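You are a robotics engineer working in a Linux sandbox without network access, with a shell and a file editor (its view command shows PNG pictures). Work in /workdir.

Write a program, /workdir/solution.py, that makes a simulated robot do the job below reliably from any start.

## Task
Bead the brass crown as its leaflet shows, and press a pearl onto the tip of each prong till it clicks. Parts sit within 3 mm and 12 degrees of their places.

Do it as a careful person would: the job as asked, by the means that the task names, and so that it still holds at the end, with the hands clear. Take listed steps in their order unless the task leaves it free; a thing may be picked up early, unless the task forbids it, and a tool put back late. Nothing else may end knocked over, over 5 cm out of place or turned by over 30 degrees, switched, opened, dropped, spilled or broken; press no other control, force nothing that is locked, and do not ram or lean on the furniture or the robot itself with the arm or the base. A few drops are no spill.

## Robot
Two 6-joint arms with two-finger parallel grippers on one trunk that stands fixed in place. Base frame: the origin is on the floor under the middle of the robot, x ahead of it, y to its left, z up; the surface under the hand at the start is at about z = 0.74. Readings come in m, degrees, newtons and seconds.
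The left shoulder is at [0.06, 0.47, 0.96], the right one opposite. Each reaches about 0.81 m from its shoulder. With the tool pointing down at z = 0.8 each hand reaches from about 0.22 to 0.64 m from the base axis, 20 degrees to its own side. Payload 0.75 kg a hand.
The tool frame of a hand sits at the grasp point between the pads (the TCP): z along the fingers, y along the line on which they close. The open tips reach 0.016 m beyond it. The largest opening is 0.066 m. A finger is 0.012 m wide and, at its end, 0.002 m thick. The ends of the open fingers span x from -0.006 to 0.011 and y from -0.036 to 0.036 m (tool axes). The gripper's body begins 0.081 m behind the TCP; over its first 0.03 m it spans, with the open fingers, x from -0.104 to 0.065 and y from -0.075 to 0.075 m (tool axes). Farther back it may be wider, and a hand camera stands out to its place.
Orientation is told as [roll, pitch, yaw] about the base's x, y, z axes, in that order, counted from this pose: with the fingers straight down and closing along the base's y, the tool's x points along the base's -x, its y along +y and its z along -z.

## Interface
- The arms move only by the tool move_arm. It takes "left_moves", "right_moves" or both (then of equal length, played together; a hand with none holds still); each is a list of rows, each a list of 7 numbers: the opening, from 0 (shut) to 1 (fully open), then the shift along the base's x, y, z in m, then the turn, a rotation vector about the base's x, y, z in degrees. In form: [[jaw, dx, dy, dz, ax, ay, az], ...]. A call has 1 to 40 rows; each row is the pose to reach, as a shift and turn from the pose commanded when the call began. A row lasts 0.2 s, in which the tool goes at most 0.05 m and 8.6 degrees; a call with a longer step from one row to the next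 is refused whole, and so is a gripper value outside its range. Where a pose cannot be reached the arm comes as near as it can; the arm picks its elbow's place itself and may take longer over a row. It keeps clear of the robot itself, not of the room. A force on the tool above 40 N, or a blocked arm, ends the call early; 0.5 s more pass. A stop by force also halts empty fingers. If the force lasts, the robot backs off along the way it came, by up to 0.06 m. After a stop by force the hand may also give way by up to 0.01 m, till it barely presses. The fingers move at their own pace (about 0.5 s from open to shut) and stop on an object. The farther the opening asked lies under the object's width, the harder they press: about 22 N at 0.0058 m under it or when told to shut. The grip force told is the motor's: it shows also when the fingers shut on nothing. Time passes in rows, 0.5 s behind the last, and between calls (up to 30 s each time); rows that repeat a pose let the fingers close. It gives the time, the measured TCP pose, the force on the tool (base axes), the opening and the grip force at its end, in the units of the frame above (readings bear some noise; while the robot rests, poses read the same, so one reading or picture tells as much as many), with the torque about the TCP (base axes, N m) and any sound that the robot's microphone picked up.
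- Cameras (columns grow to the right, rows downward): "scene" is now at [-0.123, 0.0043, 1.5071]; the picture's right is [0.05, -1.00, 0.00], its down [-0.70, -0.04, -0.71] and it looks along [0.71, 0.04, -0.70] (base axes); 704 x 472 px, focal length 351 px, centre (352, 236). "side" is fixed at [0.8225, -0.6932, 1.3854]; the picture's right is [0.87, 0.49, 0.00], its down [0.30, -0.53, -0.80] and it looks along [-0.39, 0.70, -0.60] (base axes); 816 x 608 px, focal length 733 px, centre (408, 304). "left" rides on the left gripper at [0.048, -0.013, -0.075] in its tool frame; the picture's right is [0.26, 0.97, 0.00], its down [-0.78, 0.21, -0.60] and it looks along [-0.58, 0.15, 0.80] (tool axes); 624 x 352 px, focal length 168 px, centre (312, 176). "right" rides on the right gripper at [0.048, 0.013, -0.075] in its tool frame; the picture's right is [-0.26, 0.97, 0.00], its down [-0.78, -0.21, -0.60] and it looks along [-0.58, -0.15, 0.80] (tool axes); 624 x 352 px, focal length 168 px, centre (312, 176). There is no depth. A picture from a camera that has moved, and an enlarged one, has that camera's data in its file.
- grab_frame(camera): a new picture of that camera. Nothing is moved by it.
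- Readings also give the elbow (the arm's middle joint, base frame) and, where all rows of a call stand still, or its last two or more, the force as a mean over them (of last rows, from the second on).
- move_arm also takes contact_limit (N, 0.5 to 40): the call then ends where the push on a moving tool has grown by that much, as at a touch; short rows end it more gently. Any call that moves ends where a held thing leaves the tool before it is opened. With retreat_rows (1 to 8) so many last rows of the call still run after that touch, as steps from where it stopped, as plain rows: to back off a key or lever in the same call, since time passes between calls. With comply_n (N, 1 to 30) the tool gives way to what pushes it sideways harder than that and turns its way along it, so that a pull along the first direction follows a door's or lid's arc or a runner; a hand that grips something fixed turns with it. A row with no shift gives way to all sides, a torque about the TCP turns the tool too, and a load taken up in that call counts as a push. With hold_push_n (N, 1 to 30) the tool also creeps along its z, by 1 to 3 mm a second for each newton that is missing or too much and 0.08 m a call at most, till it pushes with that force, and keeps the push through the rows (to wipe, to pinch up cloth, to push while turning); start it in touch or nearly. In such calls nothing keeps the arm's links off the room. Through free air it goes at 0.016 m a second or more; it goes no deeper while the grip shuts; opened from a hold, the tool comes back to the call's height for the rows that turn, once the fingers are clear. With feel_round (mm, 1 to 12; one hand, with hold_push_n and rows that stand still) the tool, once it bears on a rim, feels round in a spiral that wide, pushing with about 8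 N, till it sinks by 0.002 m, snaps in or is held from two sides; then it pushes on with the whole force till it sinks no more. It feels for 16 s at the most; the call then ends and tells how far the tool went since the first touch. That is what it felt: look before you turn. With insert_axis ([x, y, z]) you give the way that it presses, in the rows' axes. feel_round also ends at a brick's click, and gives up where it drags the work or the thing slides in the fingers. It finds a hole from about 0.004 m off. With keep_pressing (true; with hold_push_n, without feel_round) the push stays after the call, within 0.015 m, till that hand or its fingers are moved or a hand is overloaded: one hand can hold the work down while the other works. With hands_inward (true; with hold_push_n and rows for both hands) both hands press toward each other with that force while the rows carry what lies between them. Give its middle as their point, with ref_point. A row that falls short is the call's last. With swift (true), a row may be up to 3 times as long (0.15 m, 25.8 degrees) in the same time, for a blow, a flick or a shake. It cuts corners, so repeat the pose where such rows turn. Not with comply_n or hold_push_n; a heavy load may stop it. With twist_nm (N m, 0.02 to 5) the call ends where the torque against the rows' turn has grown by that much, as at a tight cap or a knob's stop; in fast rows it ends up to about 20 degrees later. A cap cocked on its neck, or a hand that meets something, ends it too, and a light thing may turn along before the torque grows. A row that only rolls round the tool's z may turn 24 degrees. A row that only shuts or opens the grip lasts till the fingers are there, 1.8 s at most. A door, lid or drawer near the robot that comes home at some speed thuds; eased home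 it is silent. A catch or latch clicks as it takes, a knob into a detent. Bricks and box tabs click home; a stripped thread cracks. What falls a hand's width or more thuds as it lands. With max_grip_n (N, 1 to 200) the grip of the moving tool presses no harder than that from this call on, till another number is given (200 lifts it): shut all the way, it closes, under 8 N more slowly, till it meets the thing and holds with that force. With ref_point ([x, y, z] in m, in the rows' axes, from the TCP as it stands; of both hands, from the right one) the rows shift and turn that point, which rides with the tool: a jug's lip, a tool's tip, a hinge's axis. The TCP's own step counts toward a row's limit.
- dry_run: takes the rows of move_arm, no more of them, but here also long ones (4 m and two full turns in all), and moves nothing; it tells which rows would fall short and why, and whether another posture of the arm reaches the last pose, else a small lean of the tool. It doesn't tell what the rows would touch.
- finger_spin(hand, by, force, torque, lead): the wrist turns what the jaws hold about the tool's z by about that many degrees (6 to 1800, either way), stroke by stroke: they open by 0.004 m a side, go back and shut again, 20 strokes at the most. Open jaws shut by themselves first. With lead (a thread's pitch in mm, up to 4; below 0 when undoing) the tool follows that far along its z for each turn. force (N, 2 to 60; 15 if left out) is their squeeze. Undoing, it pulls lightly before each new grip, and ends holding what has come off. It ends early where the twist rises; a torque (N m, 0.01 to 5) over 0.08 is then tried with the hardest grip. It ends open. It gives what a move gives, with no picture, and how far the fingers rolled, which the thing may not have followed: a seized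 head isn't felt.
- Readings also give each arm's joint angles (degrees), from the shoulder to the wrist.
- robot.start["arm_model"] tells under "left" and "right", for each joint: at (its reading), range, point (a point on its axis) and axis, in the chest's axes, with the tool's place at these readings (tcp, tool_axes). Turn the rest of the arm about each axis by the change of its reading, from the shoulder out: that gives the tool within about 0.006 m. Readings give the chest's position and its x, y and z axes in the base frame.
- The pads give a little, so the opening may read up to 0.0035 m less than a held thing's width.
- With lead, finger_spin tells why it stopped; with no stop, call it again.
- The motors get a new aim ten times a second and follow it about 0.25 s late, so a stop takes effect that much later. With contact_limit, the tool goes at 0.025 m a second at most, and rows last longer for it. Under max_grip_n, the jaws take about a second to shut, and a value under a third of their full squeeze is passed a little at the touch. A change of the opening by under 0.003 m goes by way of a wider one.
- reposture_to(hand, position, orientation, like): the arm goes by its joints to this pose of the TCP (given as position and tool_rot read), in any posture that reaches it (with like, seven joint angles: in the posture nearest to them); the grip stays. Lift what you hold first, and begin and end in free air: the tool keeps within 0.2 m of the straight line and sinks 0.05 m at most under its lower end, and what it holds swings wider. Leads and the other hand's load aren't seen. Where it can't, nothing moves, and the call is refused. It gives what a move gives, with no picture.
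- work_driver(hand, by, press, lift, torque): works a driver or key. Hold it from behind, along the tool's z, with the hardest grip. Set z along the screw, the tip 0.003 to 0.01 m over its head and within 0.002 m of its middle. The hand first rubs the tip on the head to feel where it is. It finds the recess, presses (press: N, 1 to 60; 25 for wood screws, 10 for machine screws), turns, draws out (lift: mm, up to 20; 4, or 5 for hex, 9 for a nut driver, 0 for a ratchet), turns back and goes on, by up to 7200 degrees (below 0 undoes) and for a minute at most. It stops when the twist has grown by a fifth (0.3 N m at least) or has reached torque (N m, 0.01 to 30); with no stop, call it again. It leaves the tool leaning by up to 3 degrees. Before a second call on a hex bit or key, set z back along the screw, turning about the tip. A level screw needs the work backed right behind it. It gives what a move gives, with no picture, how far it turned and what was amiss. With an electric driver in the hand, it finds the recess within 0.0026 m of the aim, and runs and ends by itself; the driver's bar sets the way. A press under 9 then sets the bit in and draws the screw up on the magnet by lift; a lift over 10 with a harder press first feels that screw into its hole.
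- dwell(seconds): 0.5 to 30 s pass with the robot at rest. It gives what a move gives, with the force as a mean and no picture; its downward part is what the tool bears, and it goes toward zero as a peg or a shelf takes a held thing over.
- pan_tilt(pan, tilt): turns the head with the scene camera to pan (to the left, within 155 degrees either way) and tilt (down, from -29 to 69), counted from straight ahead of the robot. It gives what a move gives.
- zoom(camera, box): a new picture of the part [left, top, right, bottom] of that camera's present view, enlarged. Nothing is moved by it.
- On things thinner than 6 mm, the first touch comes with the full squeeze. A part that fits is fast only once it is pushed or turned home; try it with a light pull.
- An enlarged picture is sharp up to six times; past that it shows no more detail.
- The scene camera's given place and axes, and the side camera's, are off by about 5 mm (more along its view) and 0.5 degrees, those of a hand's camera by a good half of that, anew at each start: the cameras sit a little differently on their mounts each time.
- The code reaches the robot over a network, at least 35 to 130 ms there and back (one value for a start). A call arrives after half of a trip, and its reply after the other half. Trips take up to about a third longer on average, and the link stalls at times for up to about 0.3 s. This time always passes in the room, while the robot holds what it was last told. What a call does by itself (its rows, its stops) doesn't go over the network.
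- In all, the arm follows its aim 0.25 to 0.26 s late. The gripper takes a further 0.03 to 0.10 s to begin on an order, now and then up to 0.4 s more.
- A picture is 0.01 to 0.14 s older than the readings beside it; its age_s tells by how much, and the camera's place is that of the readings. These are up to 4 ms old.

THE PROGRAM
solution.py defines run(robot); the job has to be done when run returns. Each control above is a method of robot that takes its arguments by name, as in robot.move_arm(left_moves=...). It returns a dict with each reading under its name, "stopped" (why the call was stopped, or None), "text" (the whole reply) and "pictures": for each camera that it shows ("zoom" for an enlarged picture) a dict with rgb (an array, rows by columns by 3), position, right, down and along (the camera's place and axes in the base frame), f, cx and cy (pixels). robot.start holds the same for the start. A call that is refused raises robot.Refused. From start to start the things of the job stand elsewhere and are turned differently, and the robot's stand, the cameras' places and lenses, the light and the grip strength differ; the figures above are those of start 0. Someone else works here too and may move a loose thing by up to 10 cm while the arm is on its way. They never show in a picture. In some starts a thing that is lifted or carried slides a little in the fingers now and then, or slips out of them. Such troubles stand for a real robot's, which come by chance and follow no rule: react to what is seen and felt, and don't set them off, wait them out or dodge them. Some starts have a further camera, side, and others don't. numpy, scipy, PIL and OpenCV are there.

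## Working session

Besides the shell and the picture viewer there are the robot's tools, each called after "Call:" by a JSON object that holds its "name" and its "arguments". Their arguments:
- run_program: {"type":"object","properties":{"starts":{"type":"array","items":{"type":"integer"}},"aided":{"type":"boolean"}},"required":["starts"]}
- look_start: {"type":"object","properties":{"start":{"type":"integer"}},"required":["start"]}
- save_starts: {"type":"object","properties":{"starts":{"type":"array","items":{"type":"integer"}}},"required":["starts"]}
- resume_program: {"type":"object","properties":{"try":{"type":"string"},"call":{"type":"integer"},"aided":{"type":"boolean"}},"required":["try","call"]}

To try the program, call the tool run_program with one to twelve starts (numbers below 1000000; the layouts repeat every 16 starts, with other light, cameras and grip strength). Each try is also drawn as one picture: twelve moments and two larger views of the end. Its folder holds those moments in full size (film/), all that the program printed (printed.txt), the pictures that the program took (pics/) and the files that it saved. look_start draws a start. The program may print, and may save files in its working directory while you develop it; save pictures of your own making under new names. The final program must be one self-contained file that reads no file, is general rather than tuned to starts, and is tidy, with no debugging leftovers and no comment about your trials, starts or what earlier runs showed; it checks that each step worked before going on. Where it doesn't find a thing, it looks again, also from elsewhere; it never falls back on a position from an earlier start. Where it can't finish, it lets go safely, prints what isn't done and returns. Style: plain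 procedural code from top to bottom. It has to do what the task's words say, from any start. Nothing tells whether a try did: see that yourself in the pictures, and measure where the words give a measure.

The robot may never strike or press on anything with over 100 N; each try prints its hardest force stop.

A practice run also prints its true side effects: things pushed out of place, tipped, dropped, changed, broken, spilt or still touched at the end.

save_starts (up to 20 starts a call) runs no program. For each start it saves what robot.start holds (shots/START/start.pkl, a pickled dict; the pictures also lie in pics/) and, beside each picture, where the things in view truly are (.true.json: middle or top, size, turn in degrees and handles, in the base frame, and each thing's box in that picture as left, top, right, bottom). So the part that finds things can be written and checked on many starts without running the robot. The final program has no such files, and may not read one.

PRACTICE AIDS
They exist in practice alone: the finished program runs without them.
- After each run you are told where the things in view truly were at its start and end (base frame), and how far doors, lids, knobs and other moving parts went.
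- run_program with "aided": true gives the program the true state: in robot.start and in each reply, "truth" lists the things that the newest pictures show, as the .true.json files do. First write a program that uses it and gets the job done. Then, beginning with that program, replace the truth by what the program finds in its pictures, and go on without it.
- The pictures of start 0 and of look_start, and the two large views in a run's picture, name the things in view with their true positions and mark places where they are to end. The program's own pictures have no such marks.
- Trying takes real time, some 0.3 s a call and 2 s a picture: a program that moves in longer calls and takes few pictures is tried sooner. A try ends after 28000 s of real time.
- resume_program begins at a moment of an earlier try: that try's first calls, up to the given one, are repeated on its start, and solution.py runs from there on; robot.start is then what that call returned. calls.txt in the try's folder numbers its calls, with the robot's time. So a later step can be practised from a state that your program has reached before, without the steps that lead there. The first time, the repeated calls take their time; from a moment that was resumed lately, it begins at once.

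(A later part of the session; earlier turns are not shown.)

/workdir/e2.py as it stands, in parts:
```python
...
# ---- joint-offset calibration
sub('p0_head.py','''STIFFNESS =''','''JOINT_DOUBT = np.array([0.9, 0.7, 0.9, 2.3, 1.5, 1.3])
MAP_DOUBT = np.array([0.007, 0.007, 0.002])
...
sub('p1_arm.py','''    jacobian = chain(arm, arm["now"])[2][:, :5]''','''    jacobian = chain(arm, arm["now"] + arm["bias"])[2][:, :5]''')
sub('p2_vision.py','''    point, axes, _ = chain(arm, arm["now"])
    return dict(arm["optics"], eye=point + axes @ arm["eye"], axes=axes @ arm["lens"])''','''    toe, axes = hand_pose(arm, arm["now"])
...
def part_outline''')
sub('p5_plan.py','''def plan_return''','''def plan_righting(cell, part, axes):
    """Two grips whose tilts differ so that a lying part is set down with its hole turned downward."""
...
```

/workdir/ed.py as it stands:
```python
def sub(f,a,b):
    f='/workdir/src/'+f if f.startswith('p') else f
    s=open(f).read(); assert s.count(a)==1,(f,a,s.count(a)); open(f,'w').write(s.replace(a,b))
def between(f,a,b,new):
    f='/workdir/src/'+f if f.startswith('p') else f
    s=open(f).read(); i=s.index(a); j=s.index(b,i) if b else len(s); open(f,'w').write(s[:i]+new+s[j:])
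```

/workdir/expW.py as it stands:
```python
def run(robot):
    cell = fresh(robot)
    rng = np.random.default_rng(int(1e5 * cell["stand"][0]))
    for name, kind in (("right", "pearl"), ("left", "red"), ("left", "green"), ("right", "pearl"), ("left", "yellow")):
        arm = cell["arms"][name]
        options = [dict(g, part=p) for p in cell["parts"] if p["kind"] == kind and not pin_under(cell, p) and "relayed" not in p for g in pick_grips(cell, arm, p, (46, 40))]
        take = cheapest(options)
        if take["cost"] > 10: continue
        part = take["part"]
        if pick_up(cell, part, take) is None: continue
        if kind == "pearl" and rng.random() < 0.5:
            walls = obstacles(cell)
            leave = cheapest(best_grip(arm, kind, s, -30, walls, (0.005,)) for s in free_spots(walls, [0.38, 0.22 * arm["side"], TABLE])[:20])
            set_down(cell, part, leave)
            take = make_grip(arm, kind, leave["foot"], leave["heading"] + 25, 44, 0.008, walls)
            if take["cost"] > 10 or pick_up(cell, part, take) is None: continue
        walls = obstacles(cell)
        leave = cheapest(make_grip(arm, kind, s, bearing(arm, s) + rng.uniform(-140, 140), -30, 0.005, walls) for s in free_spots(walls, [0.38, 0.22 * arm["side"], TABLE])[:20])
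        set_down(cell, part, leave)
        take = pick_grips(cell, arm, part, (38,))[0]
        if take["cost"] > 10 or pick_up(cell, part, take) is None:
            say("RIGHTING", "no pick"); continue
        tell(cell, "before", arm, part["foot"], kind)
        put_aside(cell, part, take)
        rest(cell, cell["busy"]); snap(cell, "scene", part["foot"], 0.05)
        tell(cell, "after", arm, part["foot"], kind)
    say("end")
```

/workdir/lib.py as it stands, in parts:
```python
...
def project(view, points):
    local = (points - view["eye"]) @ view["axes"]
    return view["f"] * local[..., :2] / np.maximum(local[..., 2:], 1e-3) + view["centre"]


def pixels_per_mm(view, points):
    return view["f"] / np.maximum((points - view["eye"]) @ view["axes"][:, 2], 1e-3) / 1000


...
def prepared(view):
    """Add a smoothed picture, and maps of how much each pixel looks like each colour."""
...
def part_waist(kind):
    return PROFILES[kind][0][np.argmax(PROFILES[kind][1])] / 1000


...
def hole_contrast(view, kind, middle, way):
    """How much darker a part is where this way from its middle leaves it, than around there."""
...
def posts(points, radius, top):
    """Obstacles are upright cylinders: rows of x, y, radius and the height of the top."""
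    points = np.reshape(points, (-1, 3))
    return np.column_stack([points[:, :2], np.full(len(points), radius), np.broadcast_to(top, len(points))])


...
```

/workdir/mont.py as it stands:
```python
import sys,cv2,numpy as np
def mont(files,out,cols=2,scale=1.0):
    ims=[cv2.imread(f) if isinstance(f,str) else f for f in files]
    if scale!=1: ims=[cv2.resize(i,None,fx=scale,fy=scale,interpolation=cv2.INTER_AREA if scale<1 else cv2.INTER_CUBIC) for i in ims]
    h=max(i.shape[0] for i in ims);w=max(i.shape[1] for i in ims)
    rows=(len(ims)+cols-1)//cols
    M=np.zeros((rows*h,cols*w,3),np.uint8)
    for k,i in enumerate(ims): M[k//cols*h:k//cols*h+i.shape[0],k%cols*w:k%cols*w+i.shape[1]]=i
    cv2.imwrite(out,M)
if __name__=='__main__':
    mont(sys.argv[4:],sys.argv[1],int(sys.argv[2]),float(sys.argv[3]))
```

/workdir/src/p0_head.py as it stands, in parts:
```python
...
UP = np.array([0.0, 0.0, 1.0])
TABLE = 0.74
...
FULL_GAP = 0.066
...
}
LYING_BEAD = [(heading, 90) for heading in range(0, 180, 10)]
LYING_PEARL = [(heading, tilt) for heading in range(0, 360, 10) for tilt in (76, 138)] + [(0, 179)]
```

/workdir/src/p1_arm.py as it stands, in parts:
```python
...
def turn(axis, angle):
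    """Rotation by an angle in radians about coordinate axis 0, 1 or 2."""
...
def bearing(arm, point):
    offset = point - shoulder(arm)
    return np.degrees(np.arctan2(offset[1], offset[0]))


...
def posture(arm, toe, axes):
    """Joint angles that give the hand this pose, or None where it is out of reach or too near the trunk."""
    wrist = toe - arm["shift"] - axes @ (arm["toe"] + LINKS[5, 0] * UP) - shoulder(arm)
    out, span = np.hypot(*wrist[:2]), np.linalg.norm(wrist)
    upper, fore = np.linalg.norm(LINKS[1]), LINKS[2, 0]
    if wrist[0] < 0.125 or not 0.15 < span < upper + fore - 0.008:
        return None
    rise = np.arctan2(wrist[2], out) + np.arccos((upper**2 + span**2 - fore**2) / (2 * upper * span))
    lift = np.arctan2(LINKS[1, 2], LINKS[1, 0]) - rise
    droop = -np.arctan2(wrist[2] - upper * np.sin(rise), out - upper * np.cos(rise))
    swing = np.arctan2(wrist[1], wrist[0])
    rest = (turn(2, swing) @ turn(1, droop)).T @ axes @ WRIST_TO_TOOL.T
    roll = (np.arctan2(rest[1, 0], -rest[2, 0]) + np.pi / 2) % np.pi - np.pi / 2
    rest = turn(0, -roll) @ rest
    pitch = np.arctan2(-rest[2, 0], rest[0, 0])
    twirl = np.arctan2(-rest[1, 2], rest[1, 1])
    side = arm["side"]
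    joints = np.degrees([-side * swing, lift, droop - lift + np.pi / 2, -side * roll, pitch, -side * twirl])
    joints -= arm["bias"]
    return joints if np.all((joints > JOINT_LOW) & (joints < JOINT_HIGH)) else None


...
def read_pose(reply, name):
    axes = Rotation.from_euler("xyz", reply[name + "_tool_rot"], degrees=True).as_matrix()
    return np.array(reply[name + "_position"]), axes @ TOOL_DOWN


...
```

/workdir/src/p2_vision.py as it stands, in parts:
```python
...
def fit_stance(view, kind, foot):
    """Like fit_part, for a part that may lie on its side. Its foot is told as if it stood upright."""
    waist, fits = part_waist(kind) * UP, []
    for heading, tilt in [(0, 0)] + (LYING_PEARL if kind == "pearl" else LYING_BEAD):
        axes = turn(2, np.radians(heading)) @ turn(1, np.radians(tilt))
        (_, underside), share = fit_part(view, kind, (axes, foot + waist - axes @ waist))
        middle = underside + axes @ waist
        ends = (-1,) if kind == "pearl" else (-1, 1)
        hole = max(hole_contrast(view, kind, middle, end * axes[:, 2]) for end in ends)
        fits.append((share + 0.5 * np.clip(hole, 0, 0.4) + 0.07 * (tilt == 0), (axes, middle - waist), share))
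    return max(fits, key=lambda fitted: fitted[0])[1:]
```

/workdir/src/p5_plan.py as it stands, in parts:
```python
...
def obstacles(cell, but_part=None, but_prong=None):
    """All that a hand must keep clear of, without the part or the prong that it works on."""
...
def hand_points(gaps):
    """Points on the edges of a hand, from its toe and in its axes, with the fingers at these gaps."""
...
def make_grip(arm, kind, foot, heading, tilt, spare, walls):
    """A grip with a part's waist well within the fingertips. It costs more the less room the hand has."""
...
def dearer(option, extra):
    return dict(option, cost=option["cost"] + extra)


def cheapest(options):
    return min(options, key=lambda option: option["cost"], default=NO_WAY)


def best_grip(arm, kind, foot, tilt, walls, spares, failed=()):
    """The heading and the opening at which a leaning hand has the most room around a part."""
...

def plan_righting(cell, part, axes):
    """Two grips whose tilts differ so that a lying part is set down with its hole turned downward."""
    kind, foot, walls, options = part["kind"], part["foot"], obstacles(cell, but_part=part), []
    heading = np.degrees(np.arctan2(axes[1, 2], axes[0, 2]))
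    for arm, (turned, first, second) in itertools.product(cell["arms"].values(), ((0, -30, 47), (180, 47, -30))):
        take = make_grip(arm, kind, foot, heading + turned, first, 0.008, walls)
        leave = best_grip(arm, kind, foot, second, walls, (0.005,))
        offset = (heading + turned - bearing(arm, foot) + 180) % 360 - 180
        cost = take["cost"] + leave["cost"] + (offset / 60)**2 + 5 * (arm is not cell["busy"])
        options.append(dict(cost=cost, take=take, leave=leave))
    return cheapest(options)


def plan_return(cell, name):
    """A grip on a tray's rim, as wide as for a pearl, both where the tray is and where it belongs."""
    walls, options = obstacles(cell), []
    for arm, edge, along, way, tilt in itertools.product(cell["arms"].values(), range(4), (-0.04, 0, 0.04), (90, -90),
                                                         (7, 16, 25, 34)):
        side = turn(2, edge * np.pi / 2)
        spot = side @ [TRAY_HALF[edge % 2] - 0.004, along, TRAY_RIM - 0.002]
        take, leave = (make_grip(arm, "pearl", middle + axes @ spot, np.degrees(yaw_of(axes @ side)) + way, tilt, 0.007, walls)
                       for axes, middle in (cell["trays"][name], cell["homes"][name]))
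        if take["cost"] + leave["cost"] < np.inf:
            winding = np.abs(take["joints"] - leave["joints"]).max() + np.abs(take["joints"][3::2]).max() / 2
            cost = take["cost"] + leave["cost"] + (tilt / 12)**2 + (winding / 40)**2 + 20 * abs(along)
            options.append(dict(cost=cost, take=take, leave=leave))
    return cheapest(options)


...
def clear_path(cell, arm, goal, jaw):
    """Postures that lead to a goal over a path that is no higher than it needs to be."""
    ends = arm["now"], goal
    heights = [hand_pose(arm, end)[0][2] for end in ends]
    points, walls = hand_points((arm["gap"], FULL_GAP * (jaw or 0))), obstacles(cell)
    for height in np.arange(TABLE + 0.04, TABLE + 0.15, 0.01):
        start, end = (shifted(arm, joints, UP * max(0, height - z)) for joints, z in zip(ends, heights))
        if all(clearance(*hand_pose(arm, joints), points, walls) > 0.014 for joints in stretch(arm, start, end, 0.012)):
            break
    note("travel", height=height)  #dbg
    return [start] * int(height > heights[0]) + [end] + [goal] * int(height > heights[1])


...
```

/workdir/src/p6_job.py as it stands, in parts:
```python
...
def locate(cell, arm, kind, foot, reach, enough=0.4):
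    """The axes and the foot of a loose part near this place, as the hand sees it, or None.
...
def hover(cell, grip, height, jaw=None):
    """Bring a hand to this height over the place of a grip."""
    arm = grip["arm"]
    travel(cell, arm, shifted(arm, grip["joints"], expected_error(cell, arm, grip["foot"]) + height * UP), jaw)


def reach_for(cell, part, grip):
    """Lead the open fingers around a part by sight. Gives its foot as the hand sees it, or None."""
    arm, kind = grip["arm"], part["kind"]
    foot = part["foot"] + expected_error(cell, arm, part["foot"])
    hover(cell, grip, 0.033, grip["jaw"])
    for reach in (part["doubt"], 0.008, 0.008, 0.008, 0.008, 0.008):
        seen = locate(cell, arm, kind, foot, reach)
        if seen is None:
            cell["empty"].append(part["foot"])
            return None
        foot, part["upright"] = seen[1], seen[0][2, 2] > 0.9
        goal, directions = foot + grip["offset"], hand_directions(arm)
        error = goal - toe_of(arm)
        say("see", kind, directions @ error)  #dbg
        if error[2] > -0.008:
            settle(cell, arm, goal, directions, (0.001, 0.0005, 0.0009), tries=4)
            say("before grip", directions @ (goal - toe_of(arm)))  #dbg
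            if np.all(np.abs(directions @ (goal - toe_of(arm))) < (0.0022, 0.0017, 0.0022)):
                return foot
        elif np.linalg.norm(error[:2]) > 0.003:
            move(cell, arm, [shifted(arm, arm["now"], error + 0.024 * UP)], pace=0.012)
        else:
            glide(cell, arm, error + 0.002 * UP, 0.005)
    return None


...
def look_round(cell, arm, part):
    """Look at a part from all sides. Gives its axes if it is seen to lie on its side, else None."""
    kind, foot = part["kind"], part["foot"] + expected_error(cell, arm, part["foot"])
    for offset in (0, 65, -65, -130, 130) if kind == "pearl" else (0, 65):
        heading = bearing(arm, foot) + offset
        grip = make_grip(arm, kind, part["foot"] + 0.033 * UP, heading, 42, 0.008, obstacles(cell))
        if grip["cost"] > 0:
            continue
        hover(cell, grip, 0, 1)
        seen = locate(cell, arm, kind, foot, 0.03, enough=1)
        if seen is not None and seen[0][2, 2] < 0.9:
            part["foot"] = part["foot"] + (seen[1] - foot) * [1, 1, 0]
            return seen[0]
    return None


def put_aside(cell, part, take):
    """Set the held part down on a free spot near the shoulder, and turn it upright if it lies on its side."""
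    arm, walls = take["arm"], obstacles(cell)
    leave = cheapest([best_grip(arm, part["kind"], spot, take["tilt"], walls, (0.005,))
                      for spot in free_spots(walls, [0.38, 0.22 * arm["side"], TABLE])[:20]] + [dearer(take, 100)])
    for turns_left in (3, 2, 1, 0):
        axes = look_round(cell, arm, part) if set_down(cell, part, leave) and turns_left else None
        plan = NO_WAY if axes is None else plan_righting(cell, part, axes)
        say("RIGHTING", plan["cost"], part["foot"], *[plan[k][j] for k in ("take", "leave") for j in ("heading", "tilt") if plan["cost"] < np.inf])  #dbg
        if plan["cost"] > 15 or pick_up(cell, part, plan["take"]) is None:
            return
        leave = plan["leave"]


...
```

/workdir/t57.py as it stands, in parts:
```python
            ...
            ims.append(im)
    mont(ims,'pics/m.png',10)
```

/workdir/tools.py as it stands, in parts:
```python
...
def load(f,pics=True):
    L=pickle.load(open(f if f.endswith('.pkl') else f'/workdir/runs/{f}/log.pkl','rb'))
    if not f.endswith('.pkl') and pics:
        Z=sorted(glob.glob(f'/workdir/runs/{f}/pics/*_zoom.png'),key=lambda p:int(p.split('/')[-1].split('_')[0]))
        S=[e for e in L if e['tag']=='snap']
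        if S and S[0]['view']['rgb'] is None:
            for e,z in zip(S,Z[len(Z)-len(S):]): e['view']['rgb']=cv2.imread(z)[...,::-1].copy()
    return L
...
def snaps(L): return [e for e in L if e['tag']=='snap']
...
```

```bash
cd /workdir && for s in 258 213 236 91; do echo == $s; grep -E " hand | before \[| after |REFUSED|stopped|drift" runs/068_start$s/say.txt | sed -E 's/(before|after) \[[-0-9. ]+\] gap [0-9.]+/\1/; s/ yaw.*//' | cut -c1-150; done
```

```text
== 258
  15 hand right [-0.5 0.4 -0.6 2.4 -4.8 1.2] [2.2 2.4 -1.3] [0.0 0.0 -0.0]
  18 hand left [-0.6 0.1 -0.2 3.3 -0.4 -1.1] [15.4 13.7 -0.1] [-0.0 0.0 0.0]
  47 before [0.365, -0.221, 0.761] tilt 107
  69 after [0.37, -0.22, 0.747] tilt 111
  93 before [0.36, 0.203, 0.764] tilt 88
 127 after [0.363, 0.201, 0.749] tilt 0
 154 before [0.323, 0.237, 0.762] tilt 90
 172 stopped: stopped in row 16 (left hand): the force on the tool passed its limit at 40 N (the readings are from after the stop); the commanded pose
 183 stopped: None time: 409.4
 183 REFUSED
 187 after [0.326, 0.224, 0.747] tilt 180
 231 before [0.37, -0.22, 0.747] tilt 111
 253 stopped: stopped in row 17 (right hand): the force on the tool passed its limit at 40 N (the readings are from after the stop); the commanded pos
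 277 after [0.408, -0.252, 0.747] tilt 0
 301 before [0.323, 0.172, 0.76] tilt 1
 311 stopped: None time: 695.4
 311 REFUSED
 315 after [0.329, 0.167, 0.745] tilt 0
== 213
  15 hand right [-0.7 0.1 0.1 2.8 -0.3 0.9] [0.8 -3.1 -0.2] [0.0 0.0 -0.0]
  18 hand left [0.1 -0.3 -0.3 0.0 0.6 0.1] [0.8 -3.1 0.5] [0.0 0.0 0.0]
  41 before [0.372, -0.214, 0.76] tilt 79
  63 stopped: stopped in row 18 (right hand): the force on the tool passed its limit at 41 N (the readings are from after the stop); the commanded pos
  75 after [0.39, -0.199, 0.747] tilt 138
 102 before [0.379, 0.209, 0.765] tilt 87
 141 after [0.387, 0.197, 0.749] tilt 180
 169 before [0.34, 0.219, 0.764] tilt 89
 205 after [0.388, 0.244, 0.747] tilt 0
 231 before [0.331, -0.221, 0.761] tilt 76
 260 stopped: stopped in row 15 (right hand): the force on the tool passed its limit at 40 N (the readings are from after the stop); the commanded pos
 283 after [0.335, -0.209, 0.747] tilt 0
 314 before [0.345, 0.207, 0.761] tilt 2
 327 after [0.345, 0.209, 0.745] tilt 0
== 236
  15 hand right [0.7 -0.2 0.1 -1.4 1.7 -0.9] [-0.2 -0.4 0.5] [0.0 0.0 0.0]
  18 hand left [0.1 -0.4 0.4 1.3 1.0 -0.4] [-5.5 10.9 0.4] [-0.0 0.0 -0.0]
  58 before [0.381, -0.246, 0.763] tilt 140
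  77 stopped: stopped in row 18 (right hand): the force on the tool passed its limit at 48 N (the readings are from after the stop); the commanded pos
  89 after [0.389, -0.202, 0.747] tilt 138
 117 before [0.393, 0.202, 0.765] tilt 89
 153 after [0.398, 0.194, 0.749] tilt 0
 182 before [0.438, 0.231, 0.763] tilt 90
 213 after [0.437, 0.225, 0.747] tilt 0
 241 before [0.374, -0.249, 0.762] tilt 76
 281 after [0.387, -0.243, 0.747] tilt 0
 312 before [0.371, 0.215, 0.76] tilt 0
 325 after [0.369, 0.221, 0.745] tilt 0
== 91
  17 hand right [0.7 -0.2 -0.0 -1.1 -0.5 -1.4] [-0.1 -6.6 0.1] [0.0 -0.0 -0.0]
  20 hand left [1.0 0.7 -0.1 -3.3 -1.1 -1.6] [7.1 -9.7 -0.7] [-0.0 -0.0 -0.0]
  64 before [0.378, -0.201, 0.762] tilt 138
 113 after [0.382, -0.202, 0.747] tilt 50
 138 before [0.363, 0.21, 0.763] tilt 89
 167 after [0.37, 0.209, 0.749] tilt 180
 239 before [0.417, -0.243, 0.762] tilt 76
 285 after [0.42, -0.229, 0.747] tilt 0
```

```bash
cd /workdir && cat > t62.py <<'E'
from tools import *
import sys
np.set_printoptions(precision=0)
for r in sys.argv[1:]:
  L=load(r,pics=False)
  for i,e in enumerate(L):
    if e['tag']=='call' and (e['r'].get('stopped') or 'out of reach' in e['r'].get('text','')):
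        t=e['r']['text']; p=[x for x in L[i:i+3] if x['tag']=='play']
        k=t.find('out of reach')
        print(r,e['n'],e['name'],e['r']['stopped'],t[k+45:k+150].split('\n')[0] if k>0 else '')
        if p:
            p=p[0]; n=p['hand']; print('   from',p['before'][0],'to',p['aims'][-1],len(p['aims']),'now',p['now'],'pos',e['r'][n+'_position'],'F',e['r'][n+'_force'])
E
python3 t62.py 068_start258 068_start213 068_start236 068_start91
```

```text
068_start258 172 move_arm stopped in row 16 (left hand): the force on the tool passed its limit at 40 N (the readings are from after the stop); the commanded pose is now the measured one 
   from [ 60.  26. 145.  44. -39.  -9.] to [43. 43. 87. -1. 79.  4.] 30 now [ 53.  26. 124.  34.   8. -13.] pos [0.2986, 0.1336, 0.7592] F [3.5, -4.8, -1.3]
068_start258 183 move_arm None n: row 15 (row 15: the arm would meet the robot's body; short by 0.005 m and 6.0 degrees)
   from [ 46.  17. 147.   4. -26.  -2.] to [ 66.  27. 123. -64.  51. 141.] 32 now [ 56.  18. 136. -17.  13.  54.] pos [0.2548, 0.2071, 0.7623] F [-2.4, 6.8, 4.2]
068_start258 253 move_arm stopped in row 17 (right hand): the force on the tool passed its limit at 40 N (the readings are from after the stop); the commanded pose is now the measured one 
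   from [31. 53. 68. -1. 95. -1.] to [ 31.  27. 136.  -5. -27.  -0.] 30 now [31. 36. 99. -3. 47. -1.] pos [0.4325, -0.2558, 0.7581] F [-8.9, -5.6, 2.7]
068_start258 311 move_arm None n: row 15 (row 15: the arm would meet the robot's body; short by 0.004 m and 4.0 degrees)
   from [ 52.  21. 138.   5. -21.  -4.] to [ 70.  31. 114. -63.  52. 135.] 32 now [ 61.  23. 127. -17.  18.  52.] pos [0.2541, 0.1533, 0.7621] F [-3.3, 7.3, 3.9]
068_start213 63 move_arm stopped in row 18 (right hand): the force on the tool passed its limit at 41 N (the readings are from after the stop); the commanded pose is now the measured one 
   from [43. 51. 74. -7. 87. -7.] to [ 40.  28. 139.  -2. -34.  -1.] 30 now [ 41.  32. 108.  -5.  32.  -5.] pos [0.3899, -0.1942, 0.7568] F [-6.8, -6.0, 1.4]
068_start213 260 move_arm stopped in row 15 (right hand): the force on the tool passed its limit at 40 N (the readings are from after the stop); the commanded pose is now the measured one 
   from [41. 46. 85.  2. 81.  7.] to [ 49.  26. 145.  13. -39.  -4.] 30 now [ 43.  34. 105.   7.  50.   2.] pos [0.3335, -0.1929, 0.7566] F [-7.7, -6.4, 2.4]
068_start236 77 move_arm stopped in row 18 (right hand): the force on the tool passed its limit at 48 N (the readings are from after the stop); the commanded pose is now the measured one 
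   from [ 43.  51.  73.  -7.  86. -13.] to [ 39.  27. 139.   2. -36.   1.] 31 now [ 40.  30. 111.  -1.  24.  -7.] pos [0.3964, -0.1895, 0.7591] F [-8.1, -5.9, 7.7]
```

```bash
cd /workdir && cat > t63.py <<'E'
from tools import *
import sys
ims=[];R={}
W=[(h,t) for t in range(45,180,10) for h in range(0,360,10)]
for r in sys.argv[1:]:
    L=load(r)
    for i,e in enumerate(L):
        if e['tag']=='snap': s=e
        if e['tag']=='locate' and e['kind']=='pearl' and e['share']>0.25 and (s['arm']['gap']>0.06 or r[:3]=='066'):
            T=[t for t in s['truth'] if 'pearl' in t['name']]
            t=min(T,key=lambda t:np.linalg.norm(np.array(t['centre'])-e['foot']))
            v=prepared(dict(s['view'])); m=e['foot']+part_waist('pearl')*UP
            c=[hole_contrast(v,'pearl',m,-(turn(2,np.radians(h))@turn(1,np.radians(tt)))[:,2]) for h,tt in W]
            k=int(np.argmax(c)); R.setdefault(t.get('tilt',0),[]).append((round(float(c[k]),2),W[k][1]))
            if 20<t.get('tilt',0)<70 or t.get('tilt',0)<20 and c[k]>0.06:
                cc=project(v,m); sc=pixels_per_mm(v,m)
                im=cv2.resize(cv2.getRectSubPix(v['rgb'],(int(26*sc),int(26*sc)),tuple(cc.astype(float))),(150,150))[...,::-1].copy()
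                cv2.putText(im,'%s %.2f %d'%(t.get('tilt'),c[k],W[k][1]),(2,12),0,0.4,(0,0,255),1); ims.append(im)
    del L
for t in sorted(R): print(t,len(R[t]),sorted(R[t])[::-1][:14])
if ims: mont(ims[:20],'pics/m.png',10)
E
python3 t63.py 068_start258 068_start213 068_start236 068_start91 066_start248 066_start271 066_start235; sed -n '/^ 19[0-9]/,/^ 211/p' runs/068_start91/say.txt | cut -c1-120
```

```text
0 92 [(0.13, 115), (0.09, 165), (0.09, 115), (0.08, 165), (0.06, 165), (0.06, 145), (0.04, 115), (0.03, 165), (0.03, 155), (0.03, 145), (0.03, 145), (0.03, 145), (0.03, 145), (0.02, 145)]
50 5 [(0.0, 175), (0.0, 155), (0.0, 45), (0.0, 45), (0.0, 45)]
76 6 [(0.47, 75), (0.27, 75), (0.26, 85), (0.21, 75), (0.16, 75), (0.0, 135)]
111 5 [(0.93, 115), (0.49, 115), (0.15, 105), (0.0, 45), (0.0, 45)]
138 7 [(1.05, 135), (1.01, 135), (0.91, 135), (0.43, 135), (0.0, 45), (0.0, 45), (0.0, 45)]
 191 stance green [866.0 500.0 0.0] 0.3558
 191 see green [3.1 1.0 -3.6]
 195 before grip [-1.5 0.2 -3.1]
 196 stance green [0.0 0.0 1000.0] 0.2894
 196 see green [-4.5 0.6 -2.6]
 200 before grip [-2.7 0.2 -2.8]
 201 stance green [866.0 500.0 0.0] 0.3685
 201 see green [-0.0 -0.4 -3.2]
 205 before grip [-1.5 -0.3 -2.9]
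 206 stance green [0.0 0.0 1000.0] 0.2795
 206 see green [-3.8 0.1 -2.6]
 210 before grip [-2.8 0.3 -3.0]
 210 RIGHTING no pick
 213 see pearl [-7.7 -5.6 -33.2]
 215 see pearl [0.8 -0.7 -23.4]
 217 see pearl [-0.0 0.4 -1.8]
 218 before grip [0.2 0.3 -0.3]
 219 gap 0.0142
 223 lowered -0.0069
 224 lowered -0.0072
 225 lowered -0.0014
 230 see pearl [4.4 -4.7 -32.6]
 232 see pearl [-1.3 0.4 -23.3]
 234 see pearl [-0.1 0.4 -2.6]
 237 before grip [-0.1 0.0 -0.1]
 238 gap 0.0132
 239 before [9.5 -0.2 15.5] gap 0.0132 [0.417, -0.243, 0.762] tilt 76 yaw -149.0000 [0.751, 0.774] None
 241 lowered -0.0063
 242 lowered -0.0052
 243 lowered -0.0010
 248 stance pearl [0.0 0.0 1000.0] 0.6026
 250 stance pearl [-623.7 743.3 241.9] 0.5083
 250 RIGHTING 2.6056 [412.4 -239.9 740.0] 130.0000 -30 33.1494 47
 252 see pearl [-3.0 -2.4 -35.4]
 254 see pearl [-0.1 -0.6 -22.5]
 256 see pearl [0.9 -0.7 -2.0]
 260 before grip [0.3 -0.8 0.1]
 261 gap 0.0133
 265 lowered -0.0062
 266 lowered -0.0045
 267 lowered 0.0000
 272 stance pearl [0.0 0.0 1000.0] 0.5975
 274 stance pearl [0.0 0.0 1000.0] 0.5036
 277 stance pearl [0.0 0.0 1000.0] 0.6666
 279 stance pearl [0.0 0.0 1000.0] 0.7024
 282 stance pearl [0.0 0.0 1000.0] 0.6597
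 282 RIGHTING inf [412.4 -239.9 740.0]
 285 after [-112.5 -231.3 208.5] gap 0.0659 [0.42, -0.229, 0.747] tilt 0 yaw 100.0000 [0.74, 0.754] None
 285 end
```

View /workdir/pics/m.png

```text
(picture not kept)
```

```bash
cd /workdir && grep -n "def " src/p6_job.py | head -30; sed -n '/^ 1[678][0-9]/p' runs/068_start91/say.txt | cut -c1-120 | tail -22; cat > t64.py <<'E'
from tools import *
import sys
L=load(sys.argv[1]); a,b=map(int,sys.argv[2:4])
S=[e for e in snaps(L) if a<=e['n']<=b]
mont([e['view']['rgb'][...,::-1] for e in S][:6],'pics/m.png',3,0.6)
for e in S: print(e['n'],e['arm'].get('now',np.zeros(1)).round(0))
E
python3 t64.py 068_start91 180 210
```

```text
4:def locate(cell, arm, kind, foot, reach, enough=0.4):
22:def expected_error(cell, arm, place):
29:def holding(arm, kind):
33:def laden(arm):
37:def hover(cell, grip, height, jaw=None):
43:def reach_for(cell, part, grip):
69:def take_hold(cell, part, grip):
86:def held_middle(arm, kind, held):
91:def let_go(cell, arm, jaw):
97:def touch_down(cell, arm):
108:def pick_up(cell, part, grip):
118:def set_down(cell, part, grip):
132:def look_round(cell, arm, part):
148:def put_aside(cell, part, take):
162:def sight_held(cell, arm, kind, held):
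170:def slipping(arm, kind, first, held):
176:def draw_off_pin(cell, arm, kind, held):
195:def loosen(cell, plan):
214:def return_tray(cell, name):
236:def hide_threaded(cell, view, crown):
241:def sight_prong(cell, arm, load):
264:def from_tip(arm, load):
270:def line_up(cell, arm, load, ahead):
284:def clicked(cell):
288:def lower_onto_tip(cell, arm, load):
306:def start_on_prong(cell, arm, load):
318:def press_home(cell, arm, load):
333:def comes_off(cell, arm, load):
342:def thread(cell, kind, grip, held, prong):
363:def get_ready(cell):
 163 stance red [0.0 0.0 1000.0] 0.4972
 165 stance red [0.0 0.0 1000.0] 0.5522
 165 RIGHTING inf [386.1 203.7 740.0]
 167 after [-86.4 265.6 208.4] gap 0.0656 [0.37, 0.209, 0.749] tilt 180 yaw -136.0000 [0.74, 0.759] None
 169 see green [2.9 3.0 -32.6]
 171 see green [-0.4 -1.2 -24.1]
 173 see green [0.1 -0.6 -1.6]
 177 before grip [-0.9 0.0 -0.6]
 178 gap 0.0150
 181 lowered -0.0061
 182 lowered -0.0005
 187 stance green [766.0 642.8 0.0] 0.3877
 187 see green [-7.6 0.1 -33.8]
 189 stance green [0.0 0.0 1000.0] 0.2740
 189 see green [1.8 1.4 -24.1]
187 [ 38.  15. 147.   3. -20.   2.]
189 [ 38.  17. 149.   3. -23.   2.]
191 [ 37.  23. 148.   2. -28.   3.]
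196 [ 37.  25. 148.   2. -35.   2.]
201 [ 37.  24. 148.   2. -31.   2.]
206 [ 37.  25. 149.   2. -35.   2.]
```

View /workdir/pics/m.png

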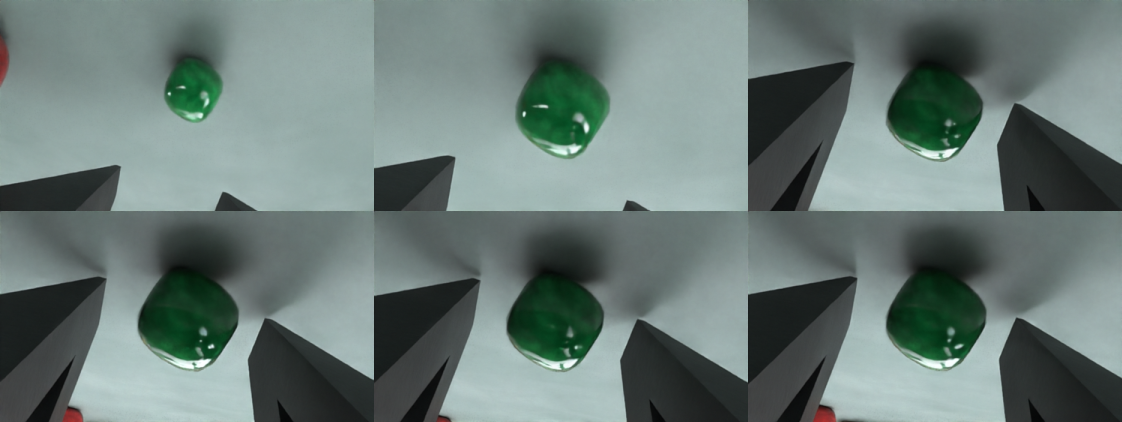

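```bash
cd /workdir && cat > e3.py <<'E'
from ed import *
sub('p0_head.py','''LYING_BEAD = [(heading, 90) for heading in range(0, 180, 10)]
LYING_PEARL = [(heading, tilt) for heading in range(0, 360, 10) for tilt in (76, 138)] + [(0, 179)]
''','')
sub('p2_vision.py','''    waist, fits = part_waist(kind) * UP, []
    for heading, tilt in [(0, 0)] + (LYING_PEARL if kind == "pearl" else LYING_BEAD):
''','''    waist, fits = part_waist(kind) * UP, []
    ends, tilts = ((-1,), range(50, 171, 20)) if kind == "pearl" else ((-1, 1), (50, 70, 90))
    for heading, tilt in [(0, 0), *itertools.product(range(0, 360, 15), tilts)]:
''')
sub('p2_vision.py','''        ends = (-1,) if kind == "pearl" else (-1, 1)
''','')
sub('p2_vision.py','0.07 * (tilt == 0)','0.09 * (tilt == 0)')
between('p5_plan.py','def plan_righting','def plan_return','''def plan_righting(cell, part, axes):
    """Two grips whose tilts differ so that a lying part is set down with its hole turned downward.

    A hole that faces upward takes two such turns. Where there is no room for them, the part is swung round.
    """
    kind, foot, walls, arm = part["kind"], part["foot"], obstacles(cell, but_part=part), cell["busy"]
    heading, tilt = np.degrees([np.arctan2(axes[1, 2], axes[0, 2]), np.arccos(axes[2, 2])])
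    half = min(tilt if tilt < 100 else tilt - 70, 78) / 2
    take = best_grip(arm, kind, foot, 20, walls, (0.008,))
    pairs = [(dearer(take, 10), make_grip(arm, kind, foot, take.get("heading", 0) + 50, 20, 0.005, walls))]
    for turned, way in ((0, 1), (180, -1)):
        offset = (heading + turned - bearing(arm, foot) + 180) % 360 - 180
        take = make_grip(arm, kind, foot, heading + turned, 9 - way * half, 0.008, walls)
        pairs.append((dearer(take, (offset / 60)**2), best_grip(arm, kind, foot, 9 + way * half, walls, (0.005,))))
    return cheapest(dict(cost=take["cost"] + leave["cost"], take=take, leave=leave) for take, leave in pairs)


''')
sub('p5_plan.py','''    points, walls = hand_points((arm["gap"], FULL_GAP * (jaw or 0))), obstacles(cell)
''','''    points = hand_points((arm["gap"], FULL_GAP * (jaw or 0)))
    walls = np.vstack([obstacles(cell), posts(cell["stand"], 1, TABLE)])
''')
sub('p6_job.py','def locate(cell, arm, kind, foot, reach, enough=0.4):','def locate(cell, arm, kind, foot, reach, enough):')
sub('p6_job.py','''        seen = locate(cell, arm, kind, foot, reach)
''','''        seen = locate(cell, arm, kind, foot, reach, 0 if kind == "pearl" else 0.4)
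''')
between('p6_job.py','''    for offset in (0, 65, -65''','''        if seen is not None and seen[0]''','''    for heading in bearing(arm, foot) + np.array([0, 45, 90, 130, -45, -90, -130]):
        behind = part["foot"] - 0.04 * turn(2, np.radians(heading))[:, 0] + 0.008 * UP
        grip = make_grip(arm, kind, behind, heading, 44, 0.015, obstacles(cell))
        if grip["cost"] > 2:
            continue
        hover(cell, grip, 0.01, grip["jaw"])
        seen = locate(cell, arm, kind, foot, 0.025, 1)
''')
sub('p6_job.py','[0.38, 0.22 * arm["side"], TABLE]','[0.42, 0.25 * arm["side"], TABLE]')
E
python3 e3.py && python3 build.py lib && python3 - <<'E'
s=open('/workdir/expW.py').read()
s=s.replace('(("right", "pearl"), ("left", "red"), ("left", "green"), ("right", "pearl"), ("left", "yellow"))','(("right", "pearl"), ("left", "red"), ("left", "green"), ("right", "pearl"))')
s=s.replace('rng.uniform(-140, 140), -30,','rng.uniform(-140, 140), low,').replace('''        walls = obstacles(cell)
        leave = cheapest(make_grip''','''        walls = obstacles(cell); low = rng.choice([-30, -8, -8])
        leave = cheapest(make_grip''')
open('/workdir/expW.py','w').write(s)
E
python3 build.py dev expcommon.py expW.py
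```

```text
(no output)
```

Call:
{"name": "run_program", "arguments": {"starts": [258,213,236,91], "aided": true}}

```text
start 258: the program ran to its end; ended at 800 s after 327 calls; force stops 0; side effects: none; picture: runs/069_start258/film.png
truly, at the start (base frame, m): blue crown bead middle [0.539, 0.266, 0.753], turned -148.0 degrees; green crown bead middle [0.519, 0.163, 0.747], turned -169.0 degrees; red crown bead middle [0.594, 0.435, 0.749], turned 157.0 degrees; green crown bead middle [0.623, 0.223, 0.754], turned -151.0 degrees; red crown bead middle [0.696, 0.37, 0.749], turned 105.0 degrees; yellow crown bead middle [0.538, 0.328, 0.751], turned -159.0 degrees; red crown bead middle [0.643, 0.429, 0.749], turned 33.0 degrees; green crown bead middle [0.438, 0.118, 0.747], turned 63.0 degrees; blue crown bead middle [0.386, 0.256, 0.747], turned -18.0 degrees; pearl middle [0.423, -0.166, 0.747], turned 80.0 degrees; pearl middle [0.514, -0.069, 0.747], turned -124.0 degrees; pearl middle [0.401, 0.011, 0.747], turned -123.0 degrees; pearl middle [0.365, -0.106, 0.747], turned -79.0 degrees; pearl middle [0.403, -0.28, 0.747], turned -26.0 degrees; pearl middle [0.545, -0.141, 0.753], turned -112.0 degrees; pearl middle [0.544, -0.23, 0.753], turned 58.0 degrees
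truly, at the end (base frame, m): 
  54 RIGHTING 6.0988 [421.5 -245.7 740.0] 180.0000 48.0000 31.8258 -30.0000
  87 RIGHTING inf [421.5 -245.7 740.0]
 126 RIGHTING 0.6535 [455.9 244.9 740.0] 285.0000 48.0000 -21.6269 -30.0000
 151 RIGHTING inf [455.9 244.9 740.0]
 198 RIGHTING 3.4091 [415.6 202.4 740.0] 255.0000 48.0000 -4.9582 -30.0000
 222 RIGHTING inf [415.6 202.4 740.0]
 274 RIGHTING 0.0295 [455.0 -283.2 740.0] 15.0000 -21.0000 25.3080 39.0000
 293 RIGHTING 0.0075 [460.1 -285.2 740.0] 30.0000 -30.0000 24.7898 48.0000
 325 RIGHTING inf [460.1 -285.2 740.0]
wall 626 cpu 134

start 213: the program ran to its end; ended at 781 s after 314 calls; force stops 0; side effects: none; picture: runs/069_start213/film.png
truly, at the start (base frame, m): blue crown bead middle [0.432, 0.099, 0.747], turned 105.0 degrees; green crown bead middle [0.449, -0.008, 0.747], turned 128.0 degrees; red crown bead middle [0.339, 0.136, 0.749], turned -117.0 degrees; green crown bead middle [0.546, 0.389, 0.747], turned 155.0 degrees; red crown bead middle [0.526, 0.256, 0.756], turned 54.0 degrees; yellow crown bead middle [0.446, -0.067, 0.745], turned -52.0 degrees; red crown bead middle [0.598, 0.338, 0.749], turned 74.0 degrees; green crown bead middle [0.439, 0.146, 0.747], turned -96.0 degrees; blue crown bead middle [0.477, 0.357, 0.747], turned -35.0 degrees; pearl middle [0.451, -0.427, 0.747], turned -97.0 degrees; pearl middle [0.525, -0.439, 0.747], turned 62.0 degrees; pearl middle [0.566, -0.431, 0.747], turned 44.0 degrees; pearl middle [0.408, -0.133, 0.747], turned 129.0 degrees; pearl middle [0.349, -0.256, 0.747], turned 147.0 degrees; pearl middle [0.44, -0.186, 0.747], turned -72.0 degrees; pearl middle [0.659, -0.17, 0.747], turned -122.0 degrees
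truly, at the end (base frame, m): blue crown bead middle [0.432, 0.099, 0.747], turned 105.0 degrees; green crown bead middle [0.449, -0.008, 0.747], turned 128.0 degrees; red crown bead middle [0.44, 0.252, 0.749], turned -158.0 degrees; green crown bead middle [0.409, 0.279, 0.747], turned 115.0 degrees; red crown bead middle [0.526, 0.256, 0.756], turned 54.0 degrees; yellow crown bead middle [0.446, -0.067, 0.745], turned -52.0 degrees; red crown bead middle [0.598, 0.338, 0.749], turned 74.0 degrees; green crown bead middle [0.439, 0.146, 0.747], turned -96.0 degrees; blue crown bead middle [0.477, 0.357, 0.747], turned -35.0 degrees; pearl middle [0.451, -0.427, 0.747], turned -97.0 degrees; pearl middle [0.525, -0.439, 0.747], turned 62.0 degrees; pearl middle [0.566, -0.431, 0.747], turned 44.0 degrees; pearl middle [0.418, -0.238, 0.747], turned 53.0 degrees; pearl middle [0.446, -0.285, 0.747], turned 53.0 degrees; pearl middle [0.44, -0.186, 0.747], turned -72.0 degrees; pearl middle [0.659, -0.17, 0.747], turned -122.0 degrees
  68 RIGHTING 0.2902 [419.2 -242.7 740.0] 0.0000 -21.0000 32.3248 39.0000
  87 RIGHTING 0.0410 [418.9 -238.2 740.0] 45.0000 -26.0000 32.8542 44.0000
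 117 RIGHTING inf [418.9 -238.2 740.0]
 155 RIGHTING 0.0493 [424.4 245.1 740.0] 315.0000 48.0000 -31.6826 -30.0000
 186 RIGHTING inf [424.4 245.1 740.0]
 221 RIGHTING 10.0000 [387.7 280.2 740.0] -30.0872 20 19.9128 20
 240 RIGHTING 1.4993 [398.7 286.3 740.0] 45.0000 -30.0000 -28.4674 48.0000
 273 RIGHTING inf [398.7 286.3 740.0]
 312 RIGHTING inf [450.0 -280.0 740.0]
wall 646 cpu 154

start 236: the program ran to its end; ended at 678 s after 284 calls; force stops 0; side effects: none; picture: runs/069_start236/film.png
truly, at the start (base frame, m): blue crown bead middle [0.623, 0.349, 0.747], turned -92.0 degrees; green crown bead middle [0.686, 0.271, 0.747], turned 170.0 degrees; red crown bead middle [0.518, 0.274, 0.755], turned -63.0 degrees; green crown bead middle [0.421, 0.092, 0.747], turned -33.0 degrees; red crown bead middle [0.428, 0.018, 0.749], turned 119.0 degrees; yellow crown bead middle [0.36, 0.281, 0.745], turned -55.0 degrees; red crown bead middle [0.411, -0.089, 0.749], turned 101.0 degrees; green crown bead middle [0.483, 0.229, 0.747], turned 153.0 degrees; blue crown bead middle [0.572, 0.371, 0.747], turned 28.0 degrees; pearl middle [0.431, -0.224, 0.747], turned -136.0 degrees; pearl middle [0.578, -0.458, 0.747], turned -175.0 degrees; pearl middle [0.689, -0.288, 0.747], turned -176.0 degrees; pearl middle [0.514, -0.326, 0.753], turned 56.0 degrees; pearl middle [0.406, -0.023, 0.747], turned 103.0 degrees; pearl middle [0.621, -0.363, 0.753], turned -73.0 degrees; pearl middle [0.438, -0.266, 0.747], turned -38.0 degrees
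truly, at the end (base frame, m): blue crown bead middle [0.623, 0.349, 0.747], turned -92.0 degrees; green crown bead middle [0.686, 0.271, 0.747], turned 170.0 degrees; red crown bead middle [0.518, 0.274, 0.755], turned -63.0 degrees; green crown bead middle [0.427, 0.258, 0.747], turned -44.0 degrees; red crown bead middle [0.428, 0.018, 0.749], turned 119.0 degrees; yellow crown bead middle [0.36, 0.281, 0.745], turned -55.0 degrees; red crown bead middle [0.413, 0.157, 0.749], turned 140.0 degrees; green crown bead middle [0.483, 0.229, 0.747], turned 153.0 degrees; blue crown bead middle [0.572, 0.371, 0.747], turned 28.0 degrees; pearl middle [0.431, -0.224, 0.747], turned -136.0 degrees; pearl middle [0.4, -0.251, 0.747], turned -125.0 degrees; pearl middle [0.689, -0.288, 0.747], turned -176.0 degrees; pearl middle [0.514, -0.326, 0.753], turned 56.0 degrees; pearl middle [0.427, -0.322, 0.747], turned 41.0 degrees; pearl middle [0.621, -0.363, 0.753], turned -73.0 degrees; pearl middle [0.438, -0.266, 0.747], turned -38.0 degrees
  52 RIGHTING 0.0074 [383.6 -242.2 740.0] 30.0000 -16.0000 35.1445 34.0000
  79 RIGHTING inf [383.6 -242.2 740.0]
 113 RIGHTING 10.0000 [419.3 239.6 740.0] -32.6678 20 17.3322 20
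 128 RIGHTING 1.6891 [422.1 235.0 740.0] 45.0000 -30.0000 -32.9800 48.0000
 191 RIGHTING 3.0455 [417.2 266.2 740.0] 75.0000 -30.0000 -29.7079 48.0000
 220 RIGHTING inf [417.2 266.2 740.0]
 276 RIGHTING 1.8276 [419.1 -310.9 740.0] 105.0000 39.0000 23.8868 -21.0000
wall 546 cpu 115

start 91: the program ran to its end; ended at 857 s after 353 calls; force stops 0; side effects: none; picture: runs/069_start91/film.png
truly, at the start (base frame, m): blue crown bead middle [0.505, 0.251, 0.753], turned 165.0 degrees; green crown bead middle [0.543, 0.143, 0.753], turned 104.0 degrees; red crown bead middle [0.642, 0.323, 0.749], turned -122.0 degrees; green crown bead middle [0.709, 0.22, 0.747], turned 26.0 degrees; red crown bead middle [0.507, 0.178, 0.755], turned -85.0 degrees; yellow crown bead middle [0.53, 0.08, 0.745], turned 28.0 degrees; red crown bead middle [0.452, 0.113, 0.749], turned -41.0 degrees; green crown bead middle [0.579, 0.164, 0.753], turned 126.0 degrees; blue crown bead middle [0.558, 0.355, 0.747], turned -89.0 degrees; pearl middle [0.456, 0.073, 0.747], turned 4.0 degrees; pearl middle [0.582, -0.207, 0.753], turned -47.0 degrees; pearl middle [0.364, -0.285, 0.747], turned 86.0 degrees; pearl middle [0.518, -0.332, 0.753], turned -119.0 degrees; pearl middle [0.663, -0.268, 0.747], turned 67.0 degrees; pearl middle [0.401, -0.097, 0.747], turned -70.0 degrees; pearl middle [0.406, -0.25, 0.747], turned -83.0 degrees
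truly, at the end (base frame, m): blue crown bead middle [0.505, 0.251, 0.753], turned 165.0 degrees; green crown bead middle [0.454, 0.287, 0.748], turned 110.0 degrees; red crown bead middle [0.418, 0.255, 0.749], turned -62.0 degrees; green crown bead middle [0.709, 0.22, 0.747], turned 26.0 degrees; red crown bead middle [0.507, 0.178, 0.755], turned -85.0 degrees; yellow crown bead middle [0.53, 0.08, 0.745], turned 28.0 degrees; red crown bead middle [0.452, 0.113, 0.749], turned -41.0 degrees; green crown bead middle [0.579, 0.164, 0.753], turned 126.0 degrees; blue crown bead middle [0.558, 0.355, 0.747], turned -89.0 degrees; pearl middle [0.456, 0.073, 0.747], turned 4.0 degrees; pearl middle [0.582, -0.207, 0.753], turned -47.0 degrees; pearl middle [0.364, -0.285, 0.747], turned 86.0 degrees; pearl middle [0.518, -0.332, 0.753], turned -119.0 degrees; pearl middle [0.663, -0.268, 0.747], turned 67.0 degrees; pearl middle [0.462, -0.27, 0.747], turned -84.0 degrees; pearl middle [0.42, -0.235, 0.747], turned -82.0 degrees
  71 RIGHTING 0.4774 [410.3 -237.7 740.0] 75.0000 -30.0000 33.5431 48.0000
  98 RIGHTING 0.0019 [418.5 -240.5 740.0] 30.0000 -16.0000 32.6334 34.0000
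 124 RIGHTING inf [418.5 -240.5 740.0]
 160 RIGHTING 1.0786 [422.7 240.6 740.0] 30.0000 44.0000 -32.3126 -26.0000
 177 RIGHTING 1.6544 [417.7 245.0 740.0] 45.0000 -30.0000 -32.1732 48.0000
 212 RIGHTING inf [417.7 245.0 740.0]
 250 RIGHTING 2.1408 [462.5 274.1 740.0] 30.0000 -30.0000 -25.9545 48.0000
 313 RIGHTING 0.1924 [455.8 -274.3 740.0] 0.0000 -21.0000 26.3165 39.0000
 331 RIGHTING 5.2460 [463.0 -270.6 740.0] 30.0000 -26.0000 26.3211 44.0000
 351 RIGHTING inf [463.0 -270.6 740.0]
wall 684 cpu 147
```

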